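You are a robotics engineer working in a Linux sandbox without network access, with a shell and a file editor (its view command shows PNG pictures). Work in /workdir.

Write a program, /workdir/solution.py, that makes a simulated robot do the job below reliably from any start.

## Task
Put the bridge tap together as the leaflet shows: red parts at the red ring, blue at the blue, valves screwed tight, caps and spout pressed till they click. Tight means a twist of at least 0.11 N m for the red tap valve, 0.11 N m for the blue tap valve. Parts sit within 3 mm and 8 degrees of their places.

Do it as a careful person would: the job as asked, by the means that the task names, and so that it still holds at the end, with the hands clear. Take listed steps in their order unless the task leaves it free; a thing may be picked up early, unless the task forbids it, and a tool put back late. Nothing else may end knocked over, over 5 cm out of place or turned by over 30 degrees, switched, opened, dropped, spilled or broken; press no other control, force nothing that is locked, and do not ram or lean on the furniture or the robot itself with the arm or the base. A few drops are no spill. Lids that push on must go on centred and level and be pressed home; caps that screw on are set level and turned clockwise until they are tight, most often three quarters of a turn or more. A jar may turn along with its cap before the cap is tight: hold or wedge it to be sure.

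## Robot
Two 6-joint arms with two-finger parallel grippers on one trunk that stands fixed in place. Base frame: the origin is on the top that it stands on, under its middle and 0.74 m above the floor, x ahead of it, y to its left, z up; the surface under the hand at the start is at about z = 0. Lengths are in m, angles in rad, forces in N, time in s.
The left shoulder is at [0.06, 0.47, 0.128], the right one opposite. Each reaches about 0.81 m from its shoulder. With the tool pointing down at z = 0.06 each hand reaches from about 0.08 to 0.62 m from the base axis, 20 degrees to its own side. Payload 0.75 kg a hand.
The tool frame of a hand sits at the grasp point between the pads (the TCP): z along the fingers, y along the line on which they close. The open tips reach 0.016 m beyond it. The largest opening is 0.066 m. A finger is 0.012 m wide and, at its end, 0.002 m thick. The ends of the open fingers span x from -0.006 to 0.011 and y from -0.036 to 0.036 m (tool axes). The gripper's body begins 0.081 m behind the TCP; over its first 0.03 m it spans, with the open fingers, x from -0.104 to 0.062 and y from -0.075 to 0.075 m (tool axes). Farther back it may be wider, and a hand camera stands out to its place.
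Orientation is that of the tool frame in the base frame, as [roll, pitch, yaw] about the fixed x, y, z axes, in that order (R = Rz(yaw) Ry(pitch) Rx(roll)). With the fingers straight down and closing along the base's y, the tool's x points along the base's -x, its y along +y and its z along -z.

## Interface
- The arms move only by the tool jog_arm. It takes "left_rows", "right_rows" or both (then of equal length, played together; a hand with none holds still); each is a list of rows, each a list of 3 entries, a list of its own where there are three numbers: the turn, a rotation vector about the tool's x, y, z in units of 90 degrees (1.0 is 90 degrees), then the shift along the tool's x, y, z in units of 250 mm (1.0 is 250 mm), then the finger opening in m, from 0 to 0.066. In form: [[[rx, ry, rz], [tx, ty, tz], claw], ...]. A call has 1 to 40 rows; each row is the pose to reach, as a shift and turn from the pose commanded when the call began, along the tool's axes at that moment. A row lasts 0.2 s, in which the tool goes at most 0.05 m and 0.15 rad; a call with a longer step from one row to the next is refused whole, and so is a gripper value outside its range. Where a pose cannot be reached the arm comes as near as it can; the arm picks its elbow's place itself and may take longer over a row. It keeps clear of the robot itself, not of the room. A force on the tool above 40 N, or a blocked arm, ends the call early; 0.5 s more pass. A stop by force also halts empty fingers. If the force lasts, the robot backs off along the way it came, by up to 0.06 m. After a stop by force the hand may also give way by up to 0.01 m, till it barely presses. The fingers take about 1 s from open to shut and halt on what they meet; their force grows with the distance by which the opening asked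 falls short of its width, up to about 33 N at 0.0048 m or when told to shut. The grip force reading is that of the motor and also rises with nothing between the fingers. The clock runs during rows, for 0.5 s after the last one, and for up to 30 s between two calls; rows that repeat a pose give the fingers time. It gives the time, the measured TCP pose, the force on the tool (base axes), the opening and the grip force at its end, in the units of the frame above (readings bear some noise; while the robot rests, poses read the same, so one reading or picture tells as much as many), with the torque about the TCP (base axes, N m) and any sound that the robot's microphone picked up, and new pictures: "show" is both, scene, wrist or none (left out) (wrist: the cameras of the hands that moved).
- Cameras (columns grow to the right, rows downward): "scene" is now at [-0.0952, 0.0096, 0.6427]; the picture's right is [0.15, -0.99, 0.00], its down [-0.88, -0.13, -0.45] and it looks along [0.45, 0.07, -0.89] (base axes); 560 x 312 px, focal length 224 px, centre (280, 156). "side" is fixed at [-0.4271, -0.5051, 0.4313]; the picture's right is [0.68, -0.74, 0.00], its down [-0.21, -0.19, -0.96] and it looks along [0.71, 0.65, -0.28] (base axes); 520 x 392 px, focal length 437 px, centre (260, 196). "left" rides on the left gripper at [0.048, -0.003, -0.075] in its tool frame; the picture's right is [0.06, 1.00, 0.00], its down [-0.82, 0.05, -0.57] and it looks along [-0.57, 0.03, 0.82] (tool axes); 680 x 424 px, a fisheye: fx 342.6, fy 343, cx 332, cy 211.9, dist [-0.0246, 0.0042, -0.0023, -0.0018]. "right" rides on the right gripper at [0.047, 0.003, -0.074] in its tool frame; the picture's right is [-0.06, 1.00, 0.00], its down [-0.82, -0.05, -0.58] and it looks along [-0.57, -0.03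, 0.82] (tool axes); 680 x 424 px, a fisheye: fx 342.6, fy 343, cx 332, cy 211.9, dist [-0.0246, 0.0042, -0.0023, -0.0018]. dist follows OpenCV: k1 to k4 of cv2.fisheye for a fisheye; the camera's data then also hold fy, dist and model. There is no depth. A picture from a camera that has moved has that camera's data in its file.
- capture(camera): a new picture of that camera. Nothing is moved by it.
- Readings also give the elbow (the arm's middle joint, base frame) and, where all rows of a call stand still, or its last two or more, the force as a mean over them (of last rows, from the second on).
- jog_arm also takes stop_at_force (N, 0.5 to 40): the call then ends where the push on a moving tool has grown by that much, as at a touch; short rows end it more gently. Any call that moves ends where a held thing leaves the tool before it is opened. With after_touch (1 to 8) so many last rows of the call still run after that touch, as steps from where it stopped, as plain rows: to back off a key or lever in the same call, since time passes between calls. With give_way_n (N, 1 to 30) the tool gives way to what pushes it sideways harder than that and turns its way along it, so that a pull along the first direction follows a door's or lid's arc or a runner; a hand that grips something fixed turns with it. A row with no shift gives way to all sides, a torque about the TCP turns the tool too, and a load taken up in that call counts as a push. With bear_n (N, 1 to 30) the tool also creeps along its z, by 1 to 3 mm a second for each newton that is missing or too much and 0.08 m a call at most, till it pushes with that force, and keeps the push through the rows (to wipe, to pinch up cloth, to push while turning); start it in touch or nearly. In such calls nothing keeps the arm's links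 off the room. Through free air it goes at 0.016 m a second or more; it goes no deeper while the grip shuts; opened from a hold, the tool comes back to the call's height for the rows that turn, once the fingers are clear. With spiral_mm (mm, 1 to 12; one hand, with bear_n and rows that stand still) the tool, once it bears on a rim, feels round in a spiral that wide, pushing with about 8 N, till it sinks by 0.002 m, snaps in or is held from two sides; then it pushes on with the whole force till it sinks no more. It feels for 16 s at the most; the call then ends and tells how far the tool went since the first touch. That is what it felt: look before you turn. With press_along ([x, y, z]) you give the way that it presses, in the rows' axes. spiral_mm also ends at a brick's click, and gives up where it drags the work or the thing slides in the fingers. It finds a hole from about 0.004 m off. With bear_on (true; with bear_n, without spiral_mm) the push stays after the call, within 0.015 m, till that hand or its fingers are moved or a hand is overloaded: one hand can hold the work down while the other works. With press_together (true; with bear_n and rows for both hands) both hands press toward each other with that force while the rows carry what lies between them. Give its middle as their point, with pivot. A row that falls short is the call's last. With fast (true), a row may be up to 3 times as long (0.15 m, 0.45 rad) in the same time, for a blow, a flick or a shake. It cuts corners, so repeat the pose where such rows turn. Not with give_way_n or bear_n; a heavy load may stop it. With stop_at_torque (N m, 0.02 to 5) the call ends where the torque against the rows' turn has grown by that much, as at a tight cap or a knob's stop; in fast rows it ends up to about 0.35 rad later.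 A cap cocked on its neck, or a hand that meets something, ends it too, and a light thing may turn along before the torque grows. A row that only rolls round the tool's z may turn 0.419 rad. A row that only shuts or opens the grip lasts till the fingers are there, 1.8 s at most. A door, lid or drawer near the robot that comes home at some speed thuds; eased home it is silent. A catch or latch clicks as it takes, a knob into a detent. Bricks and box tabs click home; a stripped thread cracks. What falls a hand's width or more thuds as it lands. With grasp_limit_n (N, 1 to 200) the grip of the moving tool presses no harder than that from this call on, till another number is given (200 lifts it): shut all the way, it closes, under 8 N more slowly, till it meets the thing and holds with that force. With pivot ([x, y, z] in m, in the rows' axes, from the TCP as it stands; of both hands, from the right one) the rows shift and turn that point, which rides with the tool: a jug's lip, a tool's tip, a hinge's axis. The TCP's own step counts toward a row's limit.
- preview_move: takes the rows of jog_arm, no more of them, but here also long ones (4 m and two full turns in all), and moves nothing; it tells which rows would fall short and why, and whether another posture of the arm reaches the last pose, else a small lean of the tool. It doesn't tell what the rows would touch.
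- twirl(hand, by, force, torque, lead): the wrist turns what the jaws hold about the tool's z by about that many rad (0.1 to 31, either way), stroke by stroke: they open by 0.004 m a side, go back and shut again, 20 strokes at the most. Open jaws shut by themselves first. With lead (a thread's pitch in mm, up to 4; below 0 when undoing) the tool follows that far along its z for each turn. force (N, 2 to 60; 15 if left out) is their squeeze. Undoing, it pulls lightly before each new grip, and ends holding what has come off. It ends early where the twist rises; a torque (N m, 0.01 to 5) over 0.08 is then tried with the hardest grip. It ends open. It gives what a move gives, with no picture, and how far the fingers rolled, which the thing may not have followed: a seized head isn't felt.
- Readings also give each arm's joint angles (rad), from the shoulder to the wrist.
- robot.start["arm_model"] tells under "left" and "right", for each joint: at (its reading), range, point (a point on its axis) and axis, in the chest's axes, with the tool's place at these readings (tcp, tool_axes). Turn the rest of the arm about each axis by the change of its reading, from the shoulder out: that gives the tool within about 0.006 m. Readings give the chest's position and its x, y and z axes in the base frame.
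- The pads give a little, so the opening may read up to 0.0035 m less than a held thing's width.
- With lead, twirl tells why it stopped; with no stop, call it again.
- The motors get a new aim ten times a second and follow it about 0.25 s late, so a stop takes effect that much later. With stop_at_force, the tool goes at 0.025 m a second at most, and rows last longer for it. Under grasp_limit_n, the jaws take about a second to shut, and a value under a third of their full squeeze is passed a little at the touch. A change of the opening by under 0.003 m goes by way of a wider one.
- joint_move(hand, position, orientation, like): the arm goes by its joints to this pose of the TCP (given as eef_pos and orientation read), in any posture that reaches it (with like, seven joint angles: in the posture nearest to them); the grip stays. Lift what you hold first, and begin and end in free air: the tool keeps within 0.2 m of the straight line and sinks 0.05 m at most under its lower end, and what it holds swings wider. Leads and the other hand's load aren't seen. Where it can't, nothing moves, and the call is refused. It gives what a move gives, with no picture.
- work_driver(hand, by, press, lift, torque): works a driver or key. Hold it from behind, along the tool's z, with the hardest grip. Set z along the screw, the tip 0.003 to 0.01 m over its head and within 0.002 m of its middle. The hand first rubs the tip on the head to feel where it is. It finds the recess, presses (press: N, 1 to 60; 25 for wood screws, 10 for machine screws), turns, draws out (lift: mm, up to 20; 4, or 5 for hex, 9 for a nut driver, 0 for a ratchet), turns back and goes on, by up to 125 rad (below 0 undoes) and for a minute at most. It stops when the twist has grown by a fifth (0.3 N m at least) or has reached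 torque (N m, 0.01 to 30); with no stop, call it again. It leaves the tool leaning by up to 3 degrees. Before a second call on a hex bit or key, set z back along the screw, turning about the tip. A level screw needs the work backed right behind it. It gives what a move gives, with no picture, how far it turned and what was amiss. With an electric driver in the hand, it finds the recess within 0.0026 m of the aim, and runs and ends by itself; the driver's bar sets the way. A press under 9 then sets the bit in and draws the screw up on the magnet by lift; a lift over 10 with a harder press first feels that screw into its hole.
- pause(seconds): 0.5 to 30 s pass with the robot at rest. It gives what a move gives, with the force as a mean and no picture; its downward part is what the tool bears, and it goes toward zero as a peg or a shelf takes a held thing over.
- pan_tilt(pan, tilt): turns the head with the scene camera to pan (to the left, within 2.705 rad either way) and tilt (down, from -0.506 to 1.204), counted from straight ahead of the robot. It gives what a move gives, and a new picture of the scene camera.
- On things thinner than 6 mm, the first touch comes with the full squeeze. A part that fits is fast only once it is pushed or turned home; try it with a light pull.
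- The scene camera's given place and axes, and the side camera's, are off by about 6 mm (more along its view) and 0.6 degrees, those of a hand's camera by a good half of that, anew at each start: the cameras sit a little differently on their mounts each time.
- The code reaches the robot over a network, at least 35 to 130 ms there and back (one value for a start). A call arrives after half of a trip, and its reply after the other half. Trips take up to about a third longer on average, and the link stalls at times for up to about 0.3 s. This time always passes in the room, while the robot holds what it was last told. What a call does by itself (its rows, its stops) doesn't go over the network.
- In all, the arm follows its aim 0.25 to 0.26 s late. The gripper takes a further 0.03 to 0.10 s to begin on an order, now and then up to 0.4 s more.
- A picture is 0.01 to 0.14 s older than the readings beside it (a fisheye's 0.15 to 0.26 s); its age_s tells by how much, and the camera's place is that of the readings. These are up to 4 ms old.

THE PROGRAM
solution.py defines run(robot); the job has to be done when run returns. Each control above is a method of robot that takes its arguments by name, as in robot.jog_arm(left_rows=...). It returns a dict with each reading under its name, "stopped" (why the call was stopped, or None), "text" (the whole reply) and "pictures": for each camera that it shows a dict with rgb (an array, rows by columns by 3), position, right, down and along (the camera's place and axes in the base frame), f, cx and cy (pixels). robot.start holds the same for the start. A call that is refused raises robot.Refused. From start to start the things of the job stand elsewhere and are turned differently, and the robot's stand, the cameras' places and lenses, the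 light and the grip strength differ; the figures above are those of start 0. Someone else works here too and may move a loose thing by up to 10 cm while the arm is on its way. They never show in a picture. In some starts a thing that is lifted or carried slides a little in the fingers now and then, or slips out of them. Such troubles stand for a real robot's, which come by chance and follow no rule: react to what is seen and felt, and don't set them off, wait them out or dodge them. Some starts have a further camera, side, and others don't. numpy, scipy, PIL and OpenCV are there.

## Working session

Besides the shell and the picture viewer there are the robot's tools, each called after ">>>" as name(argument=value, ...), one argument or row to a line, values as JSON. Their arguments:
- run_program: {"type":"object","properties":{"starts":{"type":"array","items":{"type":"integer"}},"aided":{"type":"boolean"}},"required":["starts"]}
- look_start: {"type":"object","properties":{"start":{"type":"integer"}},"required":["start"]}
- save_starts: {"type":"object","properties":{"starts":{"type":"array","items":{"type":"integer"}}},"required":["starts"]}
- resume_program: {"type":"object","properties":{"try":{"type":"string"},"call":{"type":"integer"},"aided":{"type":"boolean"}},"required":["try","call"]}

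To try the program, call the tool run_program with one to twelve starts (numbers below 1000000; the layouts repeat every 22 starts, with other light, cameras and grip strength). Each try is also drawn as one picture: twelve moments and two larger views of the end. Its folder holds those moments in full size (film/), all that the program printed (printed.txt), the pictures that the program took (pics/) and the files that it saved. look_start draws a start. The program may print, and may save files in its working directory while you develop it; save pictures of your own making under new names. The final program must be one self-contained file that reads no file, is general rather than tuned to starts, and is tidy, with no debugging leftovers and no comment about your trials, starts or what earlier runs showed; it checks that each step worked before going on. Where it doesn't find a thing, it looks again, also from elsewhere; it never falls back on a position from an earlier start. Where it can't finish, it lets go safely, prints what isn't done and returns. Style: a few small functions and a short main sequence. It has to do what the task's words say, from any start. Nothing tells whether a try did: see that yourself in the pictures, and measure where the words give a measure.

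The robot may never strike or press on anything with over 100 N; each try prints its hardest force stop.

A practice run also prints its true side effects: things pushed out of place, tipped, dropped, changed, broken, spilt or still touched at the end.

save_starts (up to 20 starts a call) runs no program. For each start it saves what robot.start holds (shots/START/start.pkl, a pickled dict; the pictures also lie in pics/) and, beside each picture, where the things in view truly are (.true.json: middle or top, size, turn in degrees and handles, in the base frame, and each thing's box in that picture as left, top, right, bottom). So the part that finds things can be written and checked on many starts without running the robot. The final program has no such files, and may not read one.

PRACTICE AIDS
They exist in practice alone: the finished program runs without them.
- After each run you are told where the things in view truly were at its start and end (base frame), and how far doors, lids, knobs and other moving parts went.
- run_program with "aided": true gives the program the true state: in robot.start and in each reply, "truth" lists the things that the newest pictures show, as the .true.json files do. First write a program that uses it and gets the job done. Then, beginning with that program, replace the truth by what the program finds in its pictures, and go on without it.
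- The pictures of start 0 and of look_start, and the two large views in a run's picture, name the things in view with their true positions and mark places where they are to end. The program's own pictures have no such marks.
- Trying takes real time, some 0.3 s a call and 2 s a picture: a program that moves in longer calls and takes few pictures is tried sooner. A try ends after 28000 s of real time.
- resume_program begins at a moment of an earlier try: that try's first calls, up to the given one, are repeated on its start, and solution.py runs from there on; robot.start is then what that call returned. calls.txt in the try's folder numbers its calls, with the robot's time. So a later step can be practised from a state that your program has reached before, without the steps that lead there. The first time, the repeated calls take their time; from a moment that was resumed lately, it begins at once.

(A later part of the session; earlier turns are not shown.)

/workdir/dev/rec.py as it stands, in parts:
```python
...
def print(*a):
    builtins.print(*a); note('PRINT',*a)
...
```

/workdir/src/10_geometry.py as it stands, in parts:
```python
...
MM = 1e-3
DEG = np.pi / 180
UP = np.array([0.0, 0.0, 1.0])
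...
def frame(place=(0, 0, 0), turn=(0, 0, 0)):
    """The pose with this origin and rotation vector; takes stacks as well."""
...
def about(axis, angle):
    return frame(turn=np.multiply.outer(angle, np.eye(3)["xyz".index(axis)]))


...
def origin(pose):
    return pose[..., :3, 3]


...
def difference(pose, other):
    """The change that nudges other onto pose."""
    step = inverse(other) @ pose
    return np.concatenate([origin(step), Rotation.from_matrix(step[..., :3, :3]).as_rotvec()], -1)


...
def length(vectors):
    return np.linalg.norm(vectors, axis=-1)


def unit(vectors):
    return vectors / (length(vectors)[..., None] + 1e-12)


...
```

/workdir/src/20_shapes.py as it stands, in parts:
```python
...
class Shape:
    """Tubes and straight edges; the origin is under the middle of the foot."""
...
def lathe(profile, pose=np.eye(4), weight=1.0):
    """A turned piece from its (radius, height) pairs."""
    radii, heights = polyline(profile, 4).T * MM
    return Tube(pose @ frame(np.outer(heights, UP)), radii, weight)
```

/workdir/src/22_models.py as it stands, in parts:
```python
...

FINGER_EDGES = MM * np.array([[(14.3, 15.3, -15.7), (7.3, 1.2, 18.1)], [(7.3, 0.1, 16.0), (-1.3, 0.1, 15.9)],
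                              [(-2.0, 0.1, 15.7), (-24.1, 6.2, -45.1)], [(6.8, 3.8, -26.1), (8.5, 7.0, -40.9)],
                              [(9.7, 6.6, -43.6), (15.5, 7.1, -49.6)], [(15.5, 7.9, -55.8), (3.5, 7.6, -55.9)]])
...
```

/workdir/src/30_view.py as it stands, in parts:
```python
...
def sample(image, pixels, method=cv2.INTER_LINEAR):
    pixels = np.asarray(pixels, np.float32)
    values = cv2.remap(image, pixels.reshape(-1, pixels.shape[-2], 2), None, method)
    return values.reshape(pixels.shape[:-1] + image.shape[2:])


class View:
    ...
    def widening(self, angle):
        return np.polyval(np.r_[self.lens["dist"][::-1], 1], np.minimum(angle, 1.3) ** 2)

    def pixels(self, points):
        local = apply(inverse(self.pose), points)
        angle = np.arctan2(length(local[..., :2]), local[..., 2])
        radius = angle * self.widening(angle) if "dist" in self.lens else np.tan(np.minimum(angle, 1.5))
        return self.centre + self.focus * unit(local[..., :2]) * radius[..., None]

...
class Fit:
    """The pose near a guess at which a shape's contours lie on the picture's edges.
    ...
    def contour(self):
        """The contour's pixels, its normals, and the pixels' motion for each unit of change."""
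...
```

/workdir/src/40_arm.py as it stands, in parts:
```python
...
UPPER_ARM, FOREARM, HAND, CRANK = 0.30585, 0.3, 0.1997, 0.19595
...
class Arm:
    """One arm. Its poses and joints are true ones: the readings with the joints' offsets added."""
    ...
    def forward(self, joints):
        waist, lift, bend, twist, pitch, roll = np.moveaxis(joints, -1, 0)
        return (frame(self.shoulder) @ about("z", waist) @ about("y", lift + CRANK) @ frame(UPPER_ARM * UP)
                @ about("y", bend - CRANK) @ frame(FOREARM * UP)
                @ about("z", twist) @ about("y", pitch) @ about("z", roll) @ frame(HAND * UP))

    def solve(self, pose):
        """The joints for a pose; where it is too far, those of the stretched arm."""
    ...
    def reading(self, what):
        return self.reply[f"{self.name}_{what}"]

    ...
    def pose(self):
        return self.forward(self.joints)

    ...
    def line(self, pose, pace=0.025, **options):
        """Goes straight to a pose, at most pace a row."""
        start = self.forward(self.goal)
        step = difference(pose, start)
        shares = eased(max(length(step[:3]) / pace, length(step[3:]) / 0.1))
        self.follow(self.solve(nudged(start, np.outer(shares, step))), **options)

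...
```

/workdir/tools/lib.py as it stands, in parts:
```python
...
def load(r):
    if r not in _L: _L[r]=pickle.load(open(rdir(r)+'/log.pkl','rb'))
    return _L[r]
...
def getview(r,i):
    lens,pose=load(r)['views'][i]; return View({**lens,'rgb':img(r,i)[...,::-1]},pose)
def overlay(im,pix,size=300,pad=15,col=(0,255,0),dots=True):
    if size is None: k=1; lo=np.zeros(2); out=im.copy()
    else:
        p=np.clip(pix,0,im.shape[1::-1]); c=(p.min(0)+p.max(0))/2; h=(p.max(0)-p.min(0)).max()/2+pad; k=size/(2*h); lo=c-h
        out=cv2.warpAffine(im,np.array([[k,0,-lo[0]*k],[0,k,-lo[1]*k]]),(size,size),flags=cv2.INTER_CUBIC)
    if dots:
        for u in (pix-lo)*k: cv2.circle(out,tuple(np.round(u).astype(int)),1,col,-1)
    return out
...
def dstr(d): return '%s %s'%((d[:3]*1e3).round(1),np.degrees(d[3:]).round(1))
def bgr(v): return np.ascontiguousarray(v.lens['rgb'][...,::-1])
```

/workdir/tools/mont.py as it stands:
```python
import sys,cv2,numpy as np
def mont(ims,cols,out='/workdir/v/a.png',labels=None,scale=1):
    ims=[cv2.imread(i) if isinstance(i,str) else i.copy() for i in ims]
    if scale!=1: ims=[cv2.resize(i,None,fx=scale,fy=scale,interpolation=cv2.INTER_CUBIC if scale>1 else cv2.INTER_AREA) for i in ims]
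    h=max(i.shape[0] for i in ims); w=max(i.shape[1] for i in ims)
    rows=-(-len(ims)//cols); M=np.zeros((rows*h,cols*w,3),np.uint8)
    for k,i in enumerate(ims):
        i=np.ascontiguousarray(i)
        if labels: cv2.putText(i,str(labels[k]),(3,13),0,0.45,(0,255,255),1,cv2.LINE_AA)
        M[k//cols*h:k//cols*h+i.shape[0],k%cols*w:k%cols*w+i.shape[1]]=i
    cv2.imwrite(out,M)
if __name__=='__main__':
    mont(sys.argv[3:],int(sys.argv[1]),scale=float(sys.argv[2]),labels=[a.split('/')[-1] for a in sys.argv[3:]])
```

```bash
cd /workdir && d=$(ls -d runs/*_start22 | tail -1); sed -n '/==/,$p' $d/out.txt | grep -E "==|capture|name|tool|\['| l 1 .* 3[0-9]\.[0-9] $" | cut -c1-220; python3 tools/mont.py 3 0.75 $(ls $d/pics/*_right.png | tail -12 | head -9) $(ls $d/pics/*_left.png | tail -3)
```

```text
== {'name': 'blue tap valve', 'centre': [0.324, 0.258, 0.05], 'size': [0.022, 0.025, 0.082], 'yaw': 72.0, 'tilt': 0, 'foot_top_z': [0.009, 0.091]}
  #39 capture ['L6'] 
  #42 capture ['L7'] 
  #43 t73 jog_a l 1  [320.4 252.2  77.8] F [3.2, -3.8, 0.6] Tz -0.05 w6.6 32.3 
  #45 capture ['L8'] 
[{'name': 'blue tap valve', 'centre': [0.325, 0.253, 0.206], 'size': [0.022, 0.025, 0.082], 'yaw': 71.0, 'tilt': 1, 'foot_top_z': [0.165, 0.247]}]
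  #50 capture ['R6'] 
[{'name': 'blue tap valve', 'centre': [0.355, 0.097, 0.21], 'size': [0.022, 0.025, 0.082], 'yaw': 56.0, 'tilt': 1, 'foot_top_z': [0.17, 0.251]}]
tool [330.9  80.  238.8] r[ 83.5 159.3  -0.2]
  #52 capture ['R7'] 
[{'name': 'blue tap valve', 'centre': [0.331, 0.076, 0.211], 'size': [0.022, 0.025, 0.082], 'yaw': -3.0, 'tilt': 0, 'foot_top_z': [0.171, 0.252]}]
tool [330.6  79.3 240. ] r[149.6 100.    0.1]
  #54 capture ['R8'] 
== {'name': 'valve shroud', 'centre': [0.224, 0.405, 0.022], 'size': [0.038, 0.036, 0.026], 'yaw': -171.0, 'tilt': 0, 'foot_top_z': [0.009, 0.035]}
  #64 capture ['L9'] 
  #72 capture ['L10'] 
  #73 t121 jog_a l 1  [222.  397.6  26.2] F [-2.5, 1.5, 1.3] Tz -0.07 w35.9 32.9 
  #75 capture ['L11'] 
[{'name': 'valve shroud', 'centre': [0.23, 0.399, 0.172], 'size': [0.038, 0.036, 0.026], 'yaw': -175.0, 'tilt': 1, 'foot_top_z': [0.158, 0.185]}, {'name': 'valve shroud', 'centre': [0.309, 0.101, 0.013], 'size': [0.038, 
  #80 capture ['R9'] 
[{'name': 'valve shroud', 'centre': [0.354, 0.094, 0.233], 'size': [0.038, 0.036, 0.026], 'yaw': 161.0, 'tilt': 1, 'foot_top_z': [0.219, 0.246]}, {'name': 'valve shroud', 'centre': [0.309, 0.101, 0.013], 'size': [0.038, 
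tool [330.9  80.9 239. ] r[ 83.2 159.4  -0.3]
  #82 capture ['R10'] 
[{'name': 'valve shroud', 'centre': [0.329, 0.074, 0.233], 'size': [0.038, 0.036, 0.026], 'yaw': 102.0, 'tilt': 1, 'foot_top_z': [0.219, 0.246]}, {'name': 'valve shroud', 'centre': [0.309, 0.101, 0.013], 'size': [0.038, 
tool [329.9  79.2 239.7] r[149.4 100.3   0.1]
  #84 capture ['R11'] 
== {'name': 'cross head', 'centre': [0.395, 0.165, 0.01], 'size': [0.058, 0.058, 0.02], 'yaw': -121.0, 'tilt': 0, 'foot_top_z': [0.0, 0.02]}
  #96 capture ['L12'] 
  #103 capture ['L13'] 
  #104 t171 jog_a l 1  [388.  159.7  17.3] F [4.7, -5.4, 6.0] Tz -0.1 w26.8 33.0 
  #106 capture ['L14'] 
[{'name': 'cross head', 'centre': [0.392, 0.163, 0.162], 'size': [0.058, 0.058, 0.02], 'yaw': -122.0, 'tilt': 1, 'foot_top_z': [0.151, 0.172]}, {'name': 'cross head', 'centre': [0.239, 0.546, 0.01], 'size': [0.058, 0.058
  #111 capture ['R12'] 
[{'name': 'cross head', 'centre': [0.354, 0.097, 0.23], 'size': [0.058, 0.058, 0.02], 'yaw': -100.0, 'tilt': 1, 'foot_top_z': [0.22, 0.241]}, {'name': 'cross head', 'centre': [0.239, 0.546, 0.01], 'size': [0.058, 0.058, 
tool [331.5  80.  238. ] r[ 84.  159.1  -0.2]
  #112 t185 jog_a l 11  [334.9  81.3 238.3] F [5.2, -4.4, 3.8] Tz -0.03 w26.5 32.8 ['stops so far: 1, the hardest at 40 N', 'stopped in row 7 (right hand): the force on the tool passed its limit at 40 N (the readings are
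  #113 capture ['R13'] 
[{'name': 'cross head', 'centre': [0.339, 0.085, 0.231], 'size': [0.058, 0.058, 0.02], 'yaw': -126.0, 'tilt': 0, 'foot_top_z': [0.221, 0.242]}, {'name': 'cross head', 'centre': [0.239, 0.546, 0.01], 'size': [0.058, 0.058
tool [339.2  85.8 239.4] r[116.2 137.4   0.6]
  #114 t188 jog_a l 13  [340.4  91.  251.8] F [8.5, -7.3, 0.5] Tz -0.3 w26.5 33.3 ['stops so far: 1, the hardest at 40 N']
  #115 capture ['R14'] 
  #116 t191 jog_a r 9  [ 237.9 -103.8  285. ] F [5.8, 10.5, 2.4] Tz 0.0 w66.0 0.2 ['stops so far: 1, the hardest at 40 N']
  #117 t194 jog_a r 15  [ 315.7 -470.3  300.8] F [-6.9, 0.9, -7.9] Tz 0.01 w66.0 0.0 ['stops so far: 1, the hardest at 40 N']
  #118 t198 jog_a l 15  [343.4 190.7 170.9] F [-6.9, 7.6, -4.4] Tz 0.02 w26.5 33.0 ['stops so far: 1, the hardest at 40 N']
  #119 t200 jog_a l 9  [335.3 196.   23.5] F [-1.0, 1.6, 2.3] Tz -0.02 w26.5 33.1 ['stops so far: 1, the hardest at 40 N']
  #120 t202 jog_a l 1  [334.5 196.5  21.7] F [-0.1, 1.4, 2.4] Tz 0.06 w66.0 0.1 ['stops so far: 1, the hardest at 40 N']
  #121 t204 jog_a l 9  [343.5 189.7 175.1] F [1.6, -0.7, -5.6] Tz 0.02 w66.0 0.1 ['stops so far: 1, the hardest at 40 N']
  #122 t207 jog_a l 14  [122.8 400.8 315.8] F [3.2, 0.2, -0.1] Tz -0.06 w66.0 0.1 ['stops so far: 1, the hardest at 40 N']
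== {'name': 'red index cap', 'centre': [0.273, -0.093, 0.008], 'size': [0.019, 0.019, 0.015], 'yaw': 113.0, 'tilt': 0, 'foot_top_z': [0.0, 0.015]}
  #123 t211 jog_a r 16  [ 268.  -100.1  221.4] F [-6.8, -10.9, -4.7] Tz -0.01 w66.0 0.1 ['stops so far: 1, the hardest at 40 N']
  #124 t213 jog_a r 7  [269.3 -97.9 100.8] F [0.2, 1.1, 4.1] Tz 0.01 w66.0 0.0 ['stops so far: 1, the hardest at 40 N']
  #125 t214 jog_a r 1  [ 272.9 -100.1   98. ] F [-3.1, -6.3, 0.4] Tz -0.04 w66.0 0.0 ['stops so far: 1, the hardest at 40 N']
  #126 t215 jog_a r 1  [ 273.8 -100.5   95.9] F [-5.6, -9.8, -0.2] Tz -0.05 w66.0 0.0 ['stops so far: 1, the hardest at 40 N']
  #127 t215 jog_a r 1  [275.7 -98.3  96.4] F [-7.6, -11.8, -2.6] Tz -0.05 w66.0 0.0 ['stops so far: 1, the hardest at 40 N']
  #128 t216 jog_a r 1  [275.8 -98.2  96.5] F [-1.6, -1.8, 1.6] Tz -0.01 w66.0 0.1 ['stops so far: 1, the hardest at 40 N']
  #129 t217 jog_a r 1  [275.9 -98.3  96.4] F [-0.5, -1.8, 0.3] Tz -0.07 w66.0 0.0 ['stops so far: 1, the hardest at 40 N']
  #130 t218 jog_a r 1  [275.9 -98.3  96.4] F [-0.3, 1.1, 1.6] Tz -0.06 w66.0 0.0 ['stops so far: 1, the hardest at 40 N']
  #131 capture ['R15'] 
  #132 t220 jog_a r 7  [282.2 -99.6  23.2] F [1.8, 0.5, 8.2] Tz 0.07 w65.7 0.1 ['stops so far: 1, the hardest at 40 N']
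  #133 t220 jog_a r 1  [ 280.2 -102.2   20. ] F [3.9, 2.9, 3.2] Tz 0.02 w65.7 0.1 ['stops so far: 1, the hardest at 40 N']
  #134 t221 jog_a r 1  [ 277.2 -102.    18.8] F [5.1, 1.2, 4.3] Tz 0.1 w65.5 0.1 ['stops so far: 1, the hardest at 40 N']
  #135 t222 jog_a r 1  [ 277.  -102.    18.7] F [2.3, -6.0, 4.9] Tz 0.15 w65.3 0.2 ['stops so far: 1, the hardest at 40 N']
  #136 t223 jog_a r 1  [ 276.9 -102.    18.7] F [-0.4, -11.2, 4.9] Tz 0.17 w65.2 0.1 ['stops so far: 1, the hardest at 40 N']
  #137 t224 jog_a r 1  [ 276.5 -102.4   18.4] F [-2.4, -17.4, 4.8] Tz 0.17 w65.1 0.1 ['stops so far: 1, the hardest at 40 N']
  #138 t224 jog_a r 1  [ 276.5 -102.3   18.4] F [-3.2, -19.7, 6.1] Tz 0.28 w65.0 0.1 ['stops so far: 1, the hardest at 40 N']
  #139 capture ['R16'] 
  #140 t226 jog_a r 1  [259.5 -90.9  16.3] F [-5.2, -10.1, 1.8] Tz 0.06 w17.7 32.4 ['stops so far: 1, the hardest at 40 N']
  #141 t228 jog_a r 10  [260.8 -86.2 169.6] F [0.1, -0.3, -7.6] Tz -0.01 w17.7 33.0 ['stops so far: 1, the hardest at 40 N']
  #142 capture ['R17'] 
[{'name': 'red index cap', 'centre': [0.259, -0.079, 0.161], 'size': [0.019, 0.019, 0.015], 'yaw': 109.0, 'tilt': 1, 'foot_top_z': [0.153, 0.169]}]
  #143 t231 jog_a r 9  [294.4   8.4 202.3] F [-5.1, -11.6, -3.9] Tz 0.02 w17.6 32.8 ['stops so far: 1, the hardest at 40 N']
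  #144 t234 jog_a l 14  [149.3 162.4 296.6] F [1.2, 1.4, 2.1] Tz 0.07 w66.0 0.1 ['stops so far: 1, the hardest at 40 N']
  #145 t236 jog_a l 7  [238.3 133.2 197.7] F [-0.5, 1.1, 3.5] Tz 0.25 w66.0 0.0 ['stops so far: 1, the hardest at 40 N']
  #146 t238 jog_a l 6  [306.7 109.2 197.5] F [-4.0, 7.6, -2.4] Tz 0.21 w66.0 0.0 ['stops so far: 1, the hardest at 40 N']
  #147 capture ['L15'] 
[{'name': 'red index cap', 'centre': [0.293, 0.016, 0.194], 'size': [0.019, 0.019, 0.015], 'yaw': 111.0, 'tilt': 1, 'foot_top_z': [0.187, 0.202]}]
tool [291.8  16.1 205.9] r[-96.2 151.4  -0.6]
  #148 t241 jog_a r 11  [297.6   7.9 198.8] F [2.7, 2.3, 4.0] Tz -0.04 w17.6 33.5 ['stops so far: 1, the hardest at 40 N']
  #149 capture ['L16'] 
[{'name': 'red index cap', 'centre': [0.293, 0.015, 0.19], 'size': [0.019, 0.019, 0.015], 'yaw': 168.0, 'tilt': 0, 'foot_top_z': [0.183, 0.198]}]
tool [295.   15.6 202.4] r[-156.9   87.7   -1.2]
  #150 t244 jog_a r 13  [315.5  63.4 185.7] F [-8.5, -10.1, -5.0] Tz -0.15 w17.5 33.2 ['stops so far: 2, the hardest at 40 N', 'stopped in row 11 (right hand): the force on the tool passed its limit at 40 N (the readings
  #151 capture ['L17'] 
  #152 t246 jog_a l 9  [166.  167.6 295. ] F [0.8, -0.9, -5.3] Tz -0.21 w66.0 0.0 ['stops so far: 2, the hardest at 40 N']
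  #153 t250 jog_a l 14  [126.5 408.3 317. ] F [2.2, -2.2, 3.7] Tz 0.07 w66.0 0.0 ['stops so far: 2, the hardest at 40 N']
  #154 t253 jog_a r 16  [ 283.9 -122.9  151.7] F [7.4, 14.5, 0.7] Tz 0.03 w17.5 33.2 ['stops so far: 2, the hardest at 40 N']
  #155 t256 jog_a r 9  [ 292.6 -154.5   27.1] F [-0.5, -0.6, 1.8] Tz 0.03 w17.5 33.3 ['stops so far: 3, the hardest at 49 N', 'stopped in row 9 (right hand): the force on the tool passed its limit at 49 N (the readings a
  #156 t258 jog_a r 1  [ 302.7 -159.5   31.6] F [3.9, -0.9, 6.8] Tz 0.04 w65.2 0.1 ['stops so far: 3, the hardest at 49 N']
  #157 t260 jog_a r 9  [ 279.4 -117.6  177.7] F [-0.1, -0.7, -6.9] Tz 0.05 w65.8 0.0 ['stops so far: 3, the hardest at 49 N']
```

View /workdir/v/a.png

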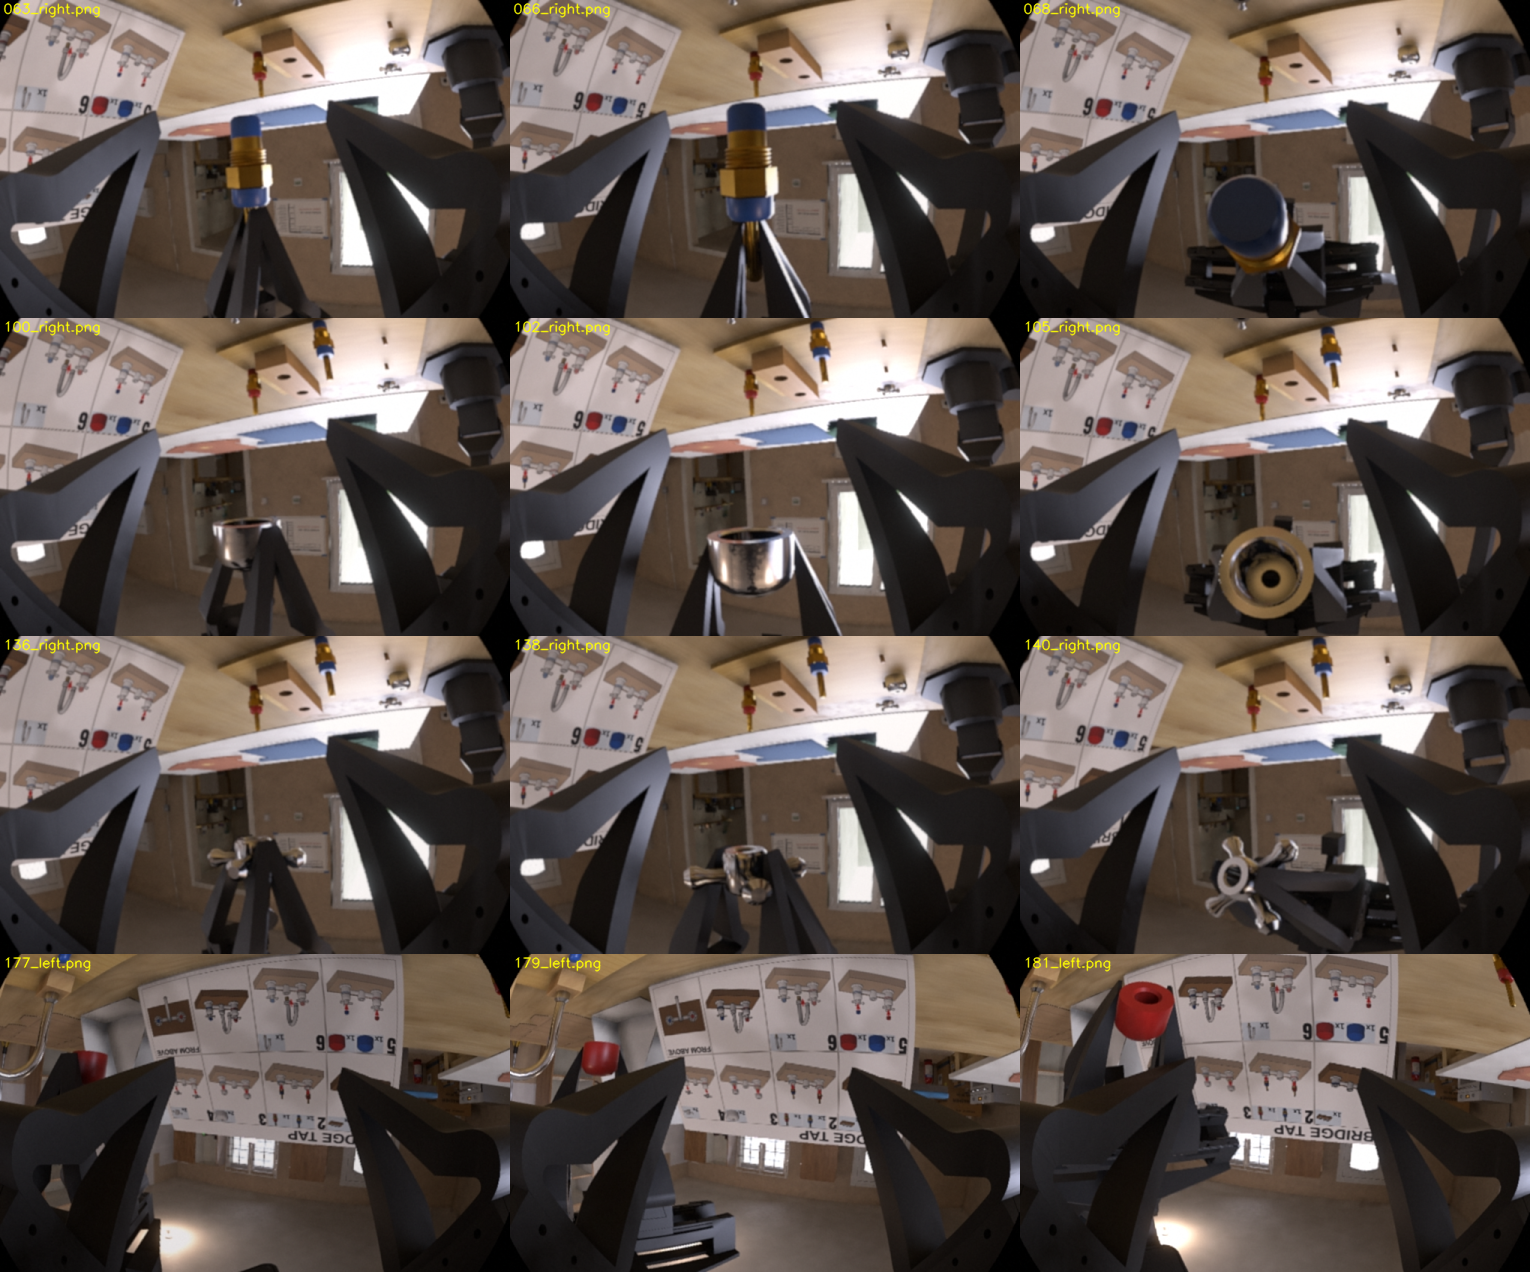

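```bash
cd /workdir && d=$(ls -d runs/*_start22 | tail -1); sed -n '/#32 /,/#44 /p;/#65 /,/#74 /p' $d/out.txt | cut -c1-120 | paste - - | cut -c1-200; grep -E "off|fingers" $d/out.txt | cut -c1-150; cat >> tools/lib.py <<'E'
def rays(v,pix):
    u=(np.asarray(pix,float)-v.centre)/v.focus; r=length(u); a=np.arctan(r)
    if 'dist' in v.lens:
        for _ in range(8): a=r/v.widening(a)
    return np.concatenate([unit(u)*np.sin(a)[...,None],np.cos(a)[...,None]],-1)@v.pose[:3,:3].T
def flat(v,c,xr,zr,k=10,up=UP,gamma=.7,grid=True):
    c=np.array(c,float); side=unit(np.cross(c-origin(v.pose),up))
    X,Z=np.meshgrid(np.arange(xr[0]*k,xr[1]*k)/k,np.arange(zr[1]*k,zr[0]*k,-1)/k)
    im=sample(bgr(v),v.pixels(c+MM*(X[...,None]*side+Z[...,None]*up)),cv2.INTER_CUBIC); im=(255*(im/255.)**gamma).astype(np.uint8); g=im.copy()
    if not grid: return im
    for x in range(-300,300,5): cv2.line(g,(int((x-xr[0])*k),0),(int((x-xr[0])*k),9999),(0,255,0) if x%10==0 else (200,200,200),1)
    for z in range(-300,300,5):
        cv2.line(g,(0,int((zr[1]-z)*k)),(9999,int((zr[1]-z)*k)),(0,255,0) if z%10==0 else (200,200,200),1)
    im=cv2.addWeighted(im,.75,g,.25,0)
    for z in range(-300,300,10): cv2.putText(im,str(z),(0,int((zr[1]-z)*k)),0,.4,(0,255,255),1)
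    return im
E
python3 - <<'E'
import sys; sys.path.insert(0,'/workdir/tools')
from lib import *
r='009_'
V=lambda i:getview(r,i)
a=flat(V('R7'),[.334,.076,.171],(-22,22),(-8,88))
b=flat(V('R10'),[.332,.074,.219],(-26,26),(-10,38))
c=flat(V('R12'),[.357,.097,.220],(-36,36),(-10,38))
d=flat(V('L16'),[.293,.015,.183],(-26,26),(-15,33))
e=flat(V('R13'),[.342,.085,.221],(-36,36),(-10,38))
cv2.imwrite('v/a.png',np.hstack([a,np.vstack([b,d]),np.vstack([c,e])]))
E
```

```text
  #32 t64 jog_a l 5  [319.5 251.5 162.1] F [0.0, 0.1, 4.1] Tz -0.05 w66.0 0.2 	      at [325.  258.2 163.9] err  [-0.5  1.5 -0.1]
  #33 t65 jog_a l 1  [319.6 251.2 160.9] F [-2.5, 1.4, 1.3] Tz -0.02 w66.0 0.0 	      at [325.2 257.9 162.7] err  [-0.4  1.1 -1.3]
  #34 t65 jog_a l 1  [319.4 251.2 159.9] F [-3.0, 3.1, 0.5] Tz -0.01 w66.0 0.0 	      at [325.  257.9 161.7] err  [-0.6  1.1 -2.3]
  #35 t66 jog_a l 1  [319.1 250.6 159. ] F [-4.8, 4.7, -1.5] Tz -0.04 w66.0 0.1 	      at [324.7 257.3 160.8] err  [-0.9  0.5 -3.2]
  #36 t67 jog_a l 1  [319.4 250.4 158.5] F [-5.9, 5.7, -2.2] Tz 0.02 w66.0 0.1 	      at [325.  257.1 160.3] err  [-0.6  0.3 -3.7]
  #37 t68 jog_a l 1  [319.5 250.3 158.6] F [-6.6, 5.2, -2.7] Tz 0.02 w66.0 0.0 	      at [325.1 257.  160.4] err  [-0.5  0.2 -3.6]
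  #38 t68 jog_a l 1  [320.4 248.8 159.1] F [-5.9, 4.8, -3.9] Tz 0.02 w66.0 0.1 	      at [326.  255.4 160.9] err  [ 0.4 -1.3 -3.1]
  #39 capture ['L6'] 	  #40 t70 jog_a l 7  [323.5 248.7  82.5] F [0.4, 0.4, 4.1] Tz -0.06 w66.0 0.0 
      at [328.5 253.9  84. ] err  [ 2.9 -2.9 -0. ]	  #41 t71 jog_a l 1  [320.3 251.3  79.1] F [4.9, -4.5, 2.4] Tz -0.05 w66.0 0.0 
      at [325.4 256.5  80.6] err  [-0.2 -0.2 -3.4]	  #42 capture ['L7'] 
  #43 t73 jog_a l 1  [320.4 252.2  77.8] F [3.2, -3.8, 0.6] Tz -0.05 w6.6 32.3 	      at [325.4 257.4  79.2] err  [-0.2  0.6 -4.8]
  #44 t76 jog_a l 10  [321.1 248.6 233.6] F [0.1, -1.4, -5.9] Tz 0.03 w6.6 33.2 	  #65 t115 jog_a l 7  [223.1 396.8  28.8] F [0.4, -0.1, 5.5] Tz -0.08 w66.0 0.1 
      at [227.2 403.9  30.7] err  [ 1.3 -0.4  0.7]	  #66 t116 jog_a l 1  [221.2 397.4  27.6] F [4.5, -0.8, 0.7] Tz -0.08 w66.0 0.0 
      at [225.3 404.5  29.5] err  [-0.6  0.3 -0.5]	  #67 t116 jog_a l 1  [221.1 397.4  27.5] F [2.4, -0.4, 1.4] Tz -0.03 w66.0 0.0 
      at [225.2 404.5  29.4] err  [-0.7  0.3 -0.6]	  #68 t117 jog_a l 1  [220.9 397.2  27.5] F [1.3, 0.0, 3.7] Tz -0.06 w66.0 0.1 
      at [225.  404.3  29.4] err  [-0.9  0.1 -0.6]	  #69 t118 jog_a l 1  [220.9 397.3  27.4] F [0.5, 0.1, 3.0] Tz -0.08 w66.0 0.0 
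      at [225.  404.4  29.3] err  [-0.9  0.2 -0.7]	  #70 t118 jog_a l 1  [220.6 397.6  26.7] F [-3.0, 0.3, 3.5] Tz -0.07 w66.0 0.0 
      at [224.7 404.7  28.6] err  [-1.2  0.5 -1.4]	  #71 t119 jog_a l 1  [221.  397.7  26.4] F [-2.9, 0.8, 2.7] Tz -0.1 w66.0 0.0 
      at [225.1 404.8  28.3] err  [-0.8  0.5 -1.7]	  #72 capture ['L10'] 
  #73 t121 jog_a l 1  [222.  397.6  26.2] F [-2.5, 1.5, 1.3] Tz -0.07 w35.9 32.9 	      at [226.  404.7  28.1] err  [ 0.2  0.4 -1.9]
  #74 t123 jog_a l 9  [223.7 392.2 176.1] F [1.5, 0.9, -5.8] Tz 0.02 w35.9 33.1 	
   fit fingers L1 q0.85 [ 1.4  4.1 -1.5] r[-0.  -0.2  0.1] chg [ 1.4  4.1 -1.5] [-0.  -0.2  0.1] sd [0.1 0.1 0.1] [0.2 0.2 0.2]
   fit fingers R1 q0.74 [ 3.3 -2.8 -3.5] r[ 0.1 -0.2  0. ] chg [ 3.3 -2.8 -3.5] [ 0.1 -0.2  0. ] sd [0.1 0.1 0.1] [0.2 0.2 0.2]
   off [0.21, -0.65, 0.32, 0.24, -1.6, 0.34] body [149.7  51.3 -86.6]
   off [0.22, -0.55, 0.22, 0.17, -1.67, 0.31] body [150.1  52.5 -86.6]
   off [0.18, -0.64, 0.37, 0.31, -1.84, 0.18] body [149.7  52.8 -86.5]
   off [-0.74, 0.46, -0.83, 4.4, 0.86, -1.85] body [148.5  54.  -86.5]
   off [-0.97, 0.36, -0.85, 4.41, 1.03, -2.23] body [147.4  54.5 -86.4]
   off [-1.13, 0.33, -0.85, 4.56, 1.05, -2.43] body [147.1  54.8 -86.4]
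```

View /workdir/v/a.png

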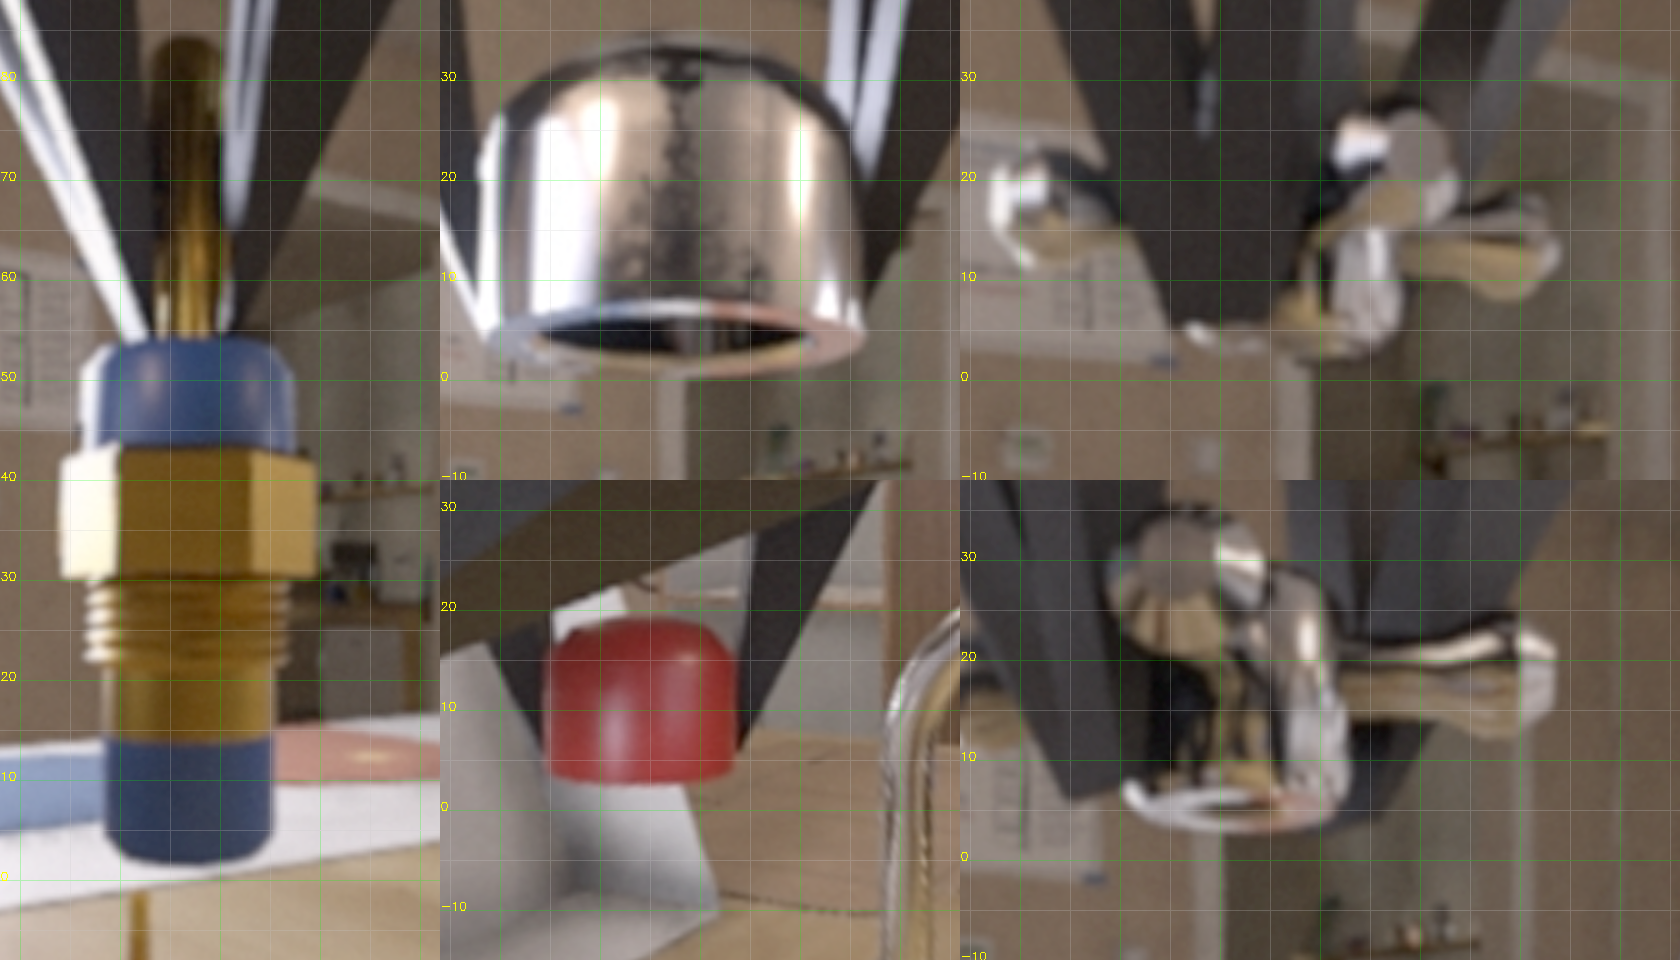

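```bash
cd /workdir && python3 - <<'E'
s=open('src/22_models.py').read()
s=s.replace("\nFINGER_EDGES =",'''VALVE = Shape([lathe([(0, 0), (6.5, 0), (8.3, 2), (8.4, 19), (9.8, 20), (9.8, 28)]), lathe([(12, 28), (12, 40)], weight=0),
               lathe([(10.7, 40), (10.7, 48), (9.8, 50), (8, 51), (3.9, 51)]),
               lathe([(3.9, 51), (3.9, 80), (3.4, 81.3), (2.6, 82), (0, 82)])])
SHROUD = Shape([lathe([(13.7, 1), (13.7, 0), (19, 0), (18.5, 17), (16.5, 22), (12, 25), (8, 26), (4.5, 26), (4.5, 25)])])
HEAD = Shape([lathe([(4.4, 1), (4.4, 0), (10, 0), (11.2, 3), (10.5, 16), (8.8, 20), (4.4, 20), (4.4, 19)])]
             + [lathe([(3.2, 11), (3, 18), (4.9, 25), (4.6, 27), (3, 29), (0, 29)],
                      about("z", turn) @ frame([0, 0, 0.0125], [0, np.pi / 2, 0])) for turn in np.arange(4) * np.pi / 2])
CAP = Shape([lathe([(0, 0), (9.6, 0), (9.6, 10.5), (8.4, 13.3), (5, 15), (0, 15.5)])])

FINGER_EDGES =''')
open('src/22_models.py','w').write(s)
E
python3 - <<'E'
import sys; sys.path.insert(0,'/workdir/tools')
from lib import *
r='009_'; ims=[]; lab=[]
for i,S,c,yaw in (('L6',VALVE,(.324,.258,.009),0),('L7',VALVE,(.324,.258,.009),0),('L8',VALVE,(.325,.253,.165),0),('R7',VALVE,(.331,.076,.171),0),('L9',SHROUD,(.224,.405,.009),0),('L10',SHROUD,(.224,.405,.009),0),('L11',SHROUD,(.23,.399,.158),0),('R10',SHROUD,(.329,.074,.222),0),('L12',HEAD,(.395,.165,0),-121),('L13',HEAD,(.395,.165,0),-121),('L14',HEAD,(.392,.163,.151),-122),('R17',CAP,(.259,-.079,.153),0)):
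    v=getview(r,i); f=Fit(v,S,frame(c,yaw*DEG*UP),(3,3,3,1,1,3*(S is HEAD))); print(i,'%.2f'%f.quality,dstr(f.change*f.spread))
    ims.append(overlay(bgr(v),f.contour()[0],380)); lab.append(i)
mont(ims,4,labels=lab)
E
```

```text
L6 0.63 [ 1.3  3.  -1.1] [-0.2 -0.3  0. ]
L7 0.65 [1.3 3.2 1. ] [0.3 0.5 0. ]
L8 0.51 [0.3 3.8 0.8] [0.3 0.6 0. ]
R7 0.39 [1.4 3.6 2.4] [-0.3 -0.1  0. ]
L9 0.35 [ 0.9  2.4 -0.9] [0.  0.1 0. ]
L10 0.34 [2.7 2.3 0.3] [0.4 1.3 0. ]
L11 0.47 [0.2 3.5 4.5] [-0.2 -1.1  0. ]
R10 0.48 [1.  1.9 0.5] [ 0.4 -0.3  0. ]
L12 0.42 [-3.4 -0.1  1.5] [ 0.5 -0.1  0.6]
L13 0.41 [-4.  -0.4  2.6] [ 0.7 -0.6  0.7]
L14 0.40 [-4.  -0.9  3.7] [ 1.2 -0.4  1.7]
R17 0.59 [ 3.   4.2 -1.6] [ 0.2 -0.1  0. ]
```

View /workdir/v/a.png

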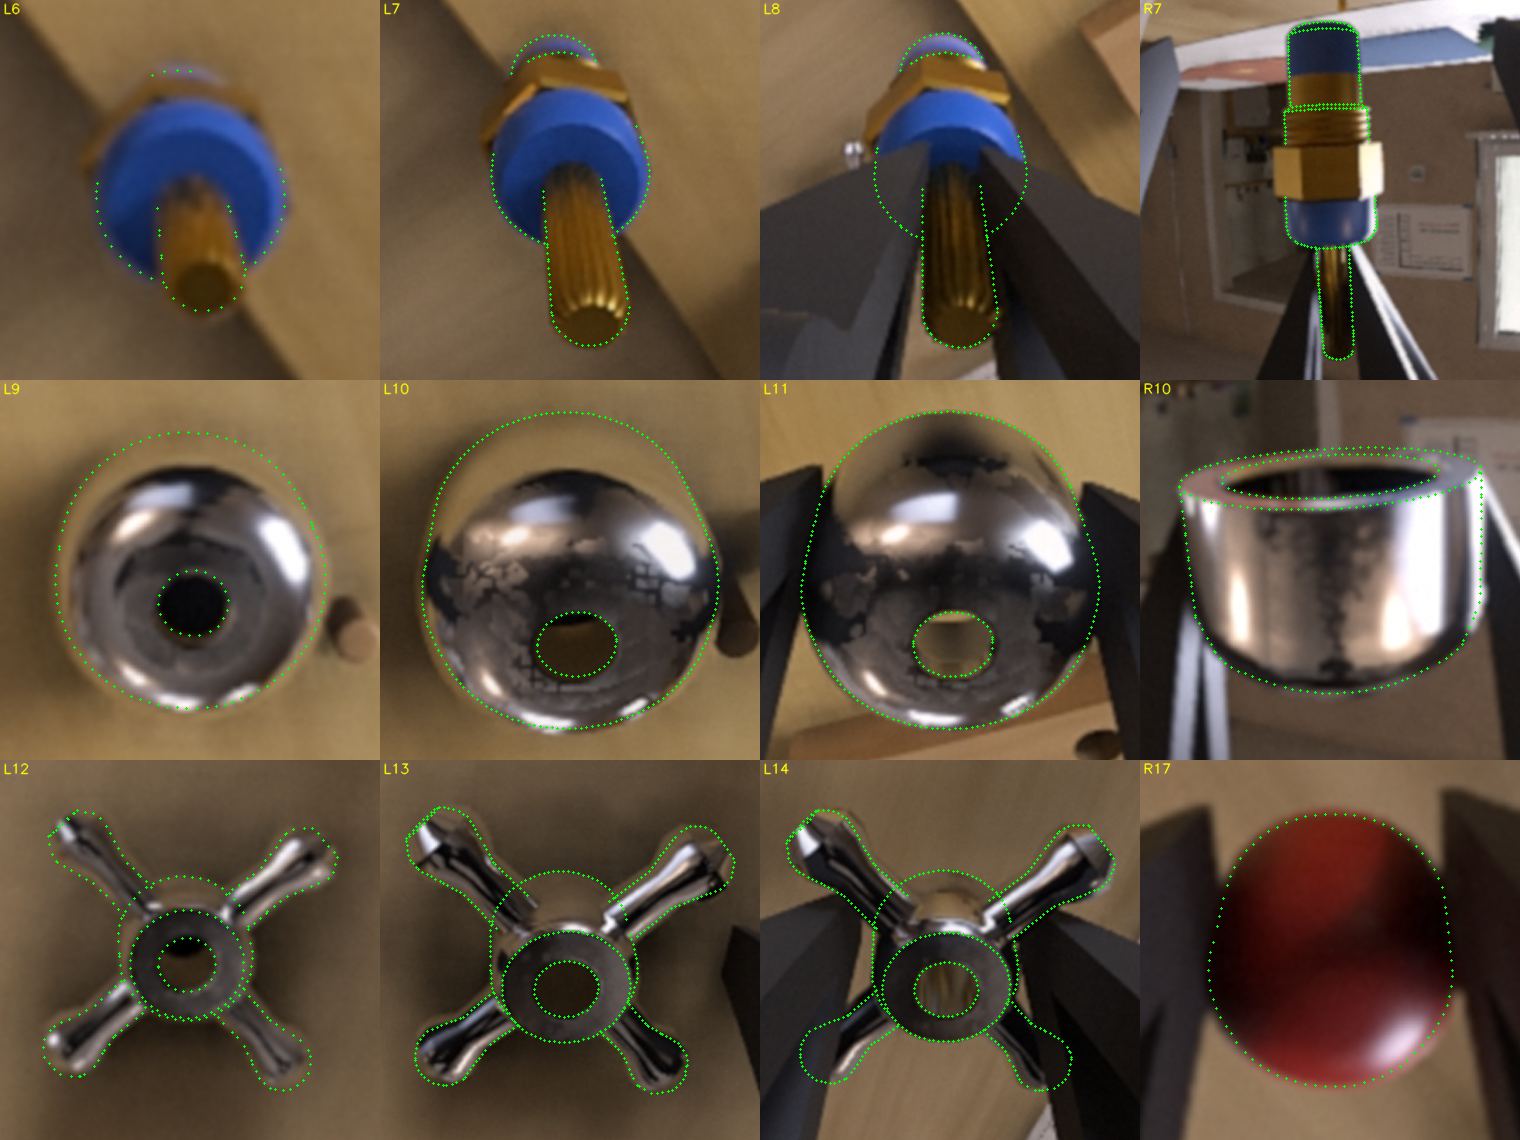

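```bash
cd /workdir && cat > tools/b3.py <<'E'
from lib import *
X=[];Y=[];G=[]
for gi,f in enumerate(sorted(glob.glob('/workdir/runs/00[4-9]*/log.pkl'))):
    L=pickle.load(open(f,'rb')); L=L['log'] if isinstance(L,dict) else L
    class R: start=L[0][2]
    for h in('left','right'):
        a=Arm(R(),h); aim=None
        for n,k,o in L:
            if o.get('stopped') or 'reach' in o.get('text',''): break
            if n=='joint_move' and k['hand']==h: aim=frame(k['position'],Rotation.from_euler('xyz',k['orientation']).as_rotvec())
            elif n=='jog_arm' and h+'_rows' in k and aim is not None: r=k[h+'_rows'][-1]; aim=aim@frame(np.array(r[1])*.25,np.array(r[0])*np.pi/2)
            else: continue
            a.reply=o; q=a.joints; P=a.pose
            J=difference(a.forward(q+1e-4*np.eye(6)),P)/1e-4
            w=np.r_[P[:3,:3].T@a.reading('force'),P[:3,:3].T@a.reading('ft_torque')]
            out=UPPER_ARM*np.sin(q[1]+CRANK)+FOREARM*np.sin(q[1]+q[2])
            e=np.linalg.solve(J[:3,:3].T,-difference(aim,P)[:3])
            X.append(np.r_[J@w,out,length((origin(P)-a.shoulder)[:2])]); Y.append(np.r_[e,q-a.solve(aim)]); G.append(gi*2+(h=='left'))
X=np.array(X);Y=np.array(Y)*1e3;G=np.array(G)
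for j in range(3):
    A=np.c_[X[:,j],X[:,6],np.ones(len(X))]; c=np.linalg.lstsq(A,Y[:,j],rcond=None)[0]; e=Y[:,j]-A@c
    print(j,c,'sd',Y[:,j].std().round(1),e.std().round(1),np.array([e[G==g].mean() for g in np.unique(G)]))
print(X[:,:6].mean(0),X[:,:6].std(0))
E
python3 tools/b3.py
```

```text
0 [ 3.78 -2.44  0.82] sd 3.0 2.7 [-3.52 -0.23  0.58  0.97  0.1   0.48  0.35 -0.04  0.89 -0.16 -1.56 -1.16 -0.03  0.68  0.58  0.09 -1.86  0.73]
1 [-0.37 34.28  1.28] sd 10.4 10.0 [-5.79  2.72  2.14  0.41  1.4   4.67  1.81  1.44  2.85  2.79 -1.46  2.73 -0.59 -1.61  7.34 -1.13 -2.89 -3.64]
2 [1.51 4.47 5.48] sd 5.9 3.7 [-1.32 -0.33  0.74  0.56 -0.24 -1.75  1.28  0.07 -0.1  -0.71 -1.75  1.28 -0.32 -0.11  1.26 -0.08  3.    0.18]
[-0.02  0.22 -0.17 -0.   -0.17  0.  ] [0.33 1.2  3.02 0.13 2.12 0.04]
```

```bash
cd /workdir && cat >> tools/b3.py <<'E'
for j in range(3):
    A=np.c_[X[:,:6],X[:,6],np.ones(len(X))]; c=np.linalg.lstsq(A,Y[:,j],rcond=None)[0]; e=Y[:,j]-A@c
    print(j,c,'sd',Y[:,j].std().round(1),e.std().round(1),np.array([e[G==g].mean() for g in np.unique(G)]))
E
python3 tools/b3.py | tail -3
```

```text
0 [ 3.15  0.92 -0.88  2.77  0.95  0.93 -1.83  0.36] sd 3.0 2.6 [-3.46 -0.21  0.18  0.88 -0.01  0.24 -0.19 -0.26  0.84 -0.41 -1.66 -1.1  -0.23  0.62  1.05  0.22 -1.45  0.9 ]
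1 [-0.72  5.14 -0.29 -0.18 -5.14  4.5  40.62 -3.64] sd 10.4 2.7 [ 0.35  0.21 -0.47 -0.73  0.28  0.57 -1.09  0.26 -0.75  0.09 -1.06  0.54  1.4  -0.32 -2.15  0.11  0.36  0.03]
2 [-0.42 -0.13  2.95  0.82 -2.09 -0.64  2.67  6.16] sd 5.9 3.4 [-0.55 -0.48  0.78  0.08 -0.22 -1.82  1.22 -0.3  -0.23 -1.01 -2.1   0.9   0.34 -0.18  0.43  0.09  2.4   0.52]
```

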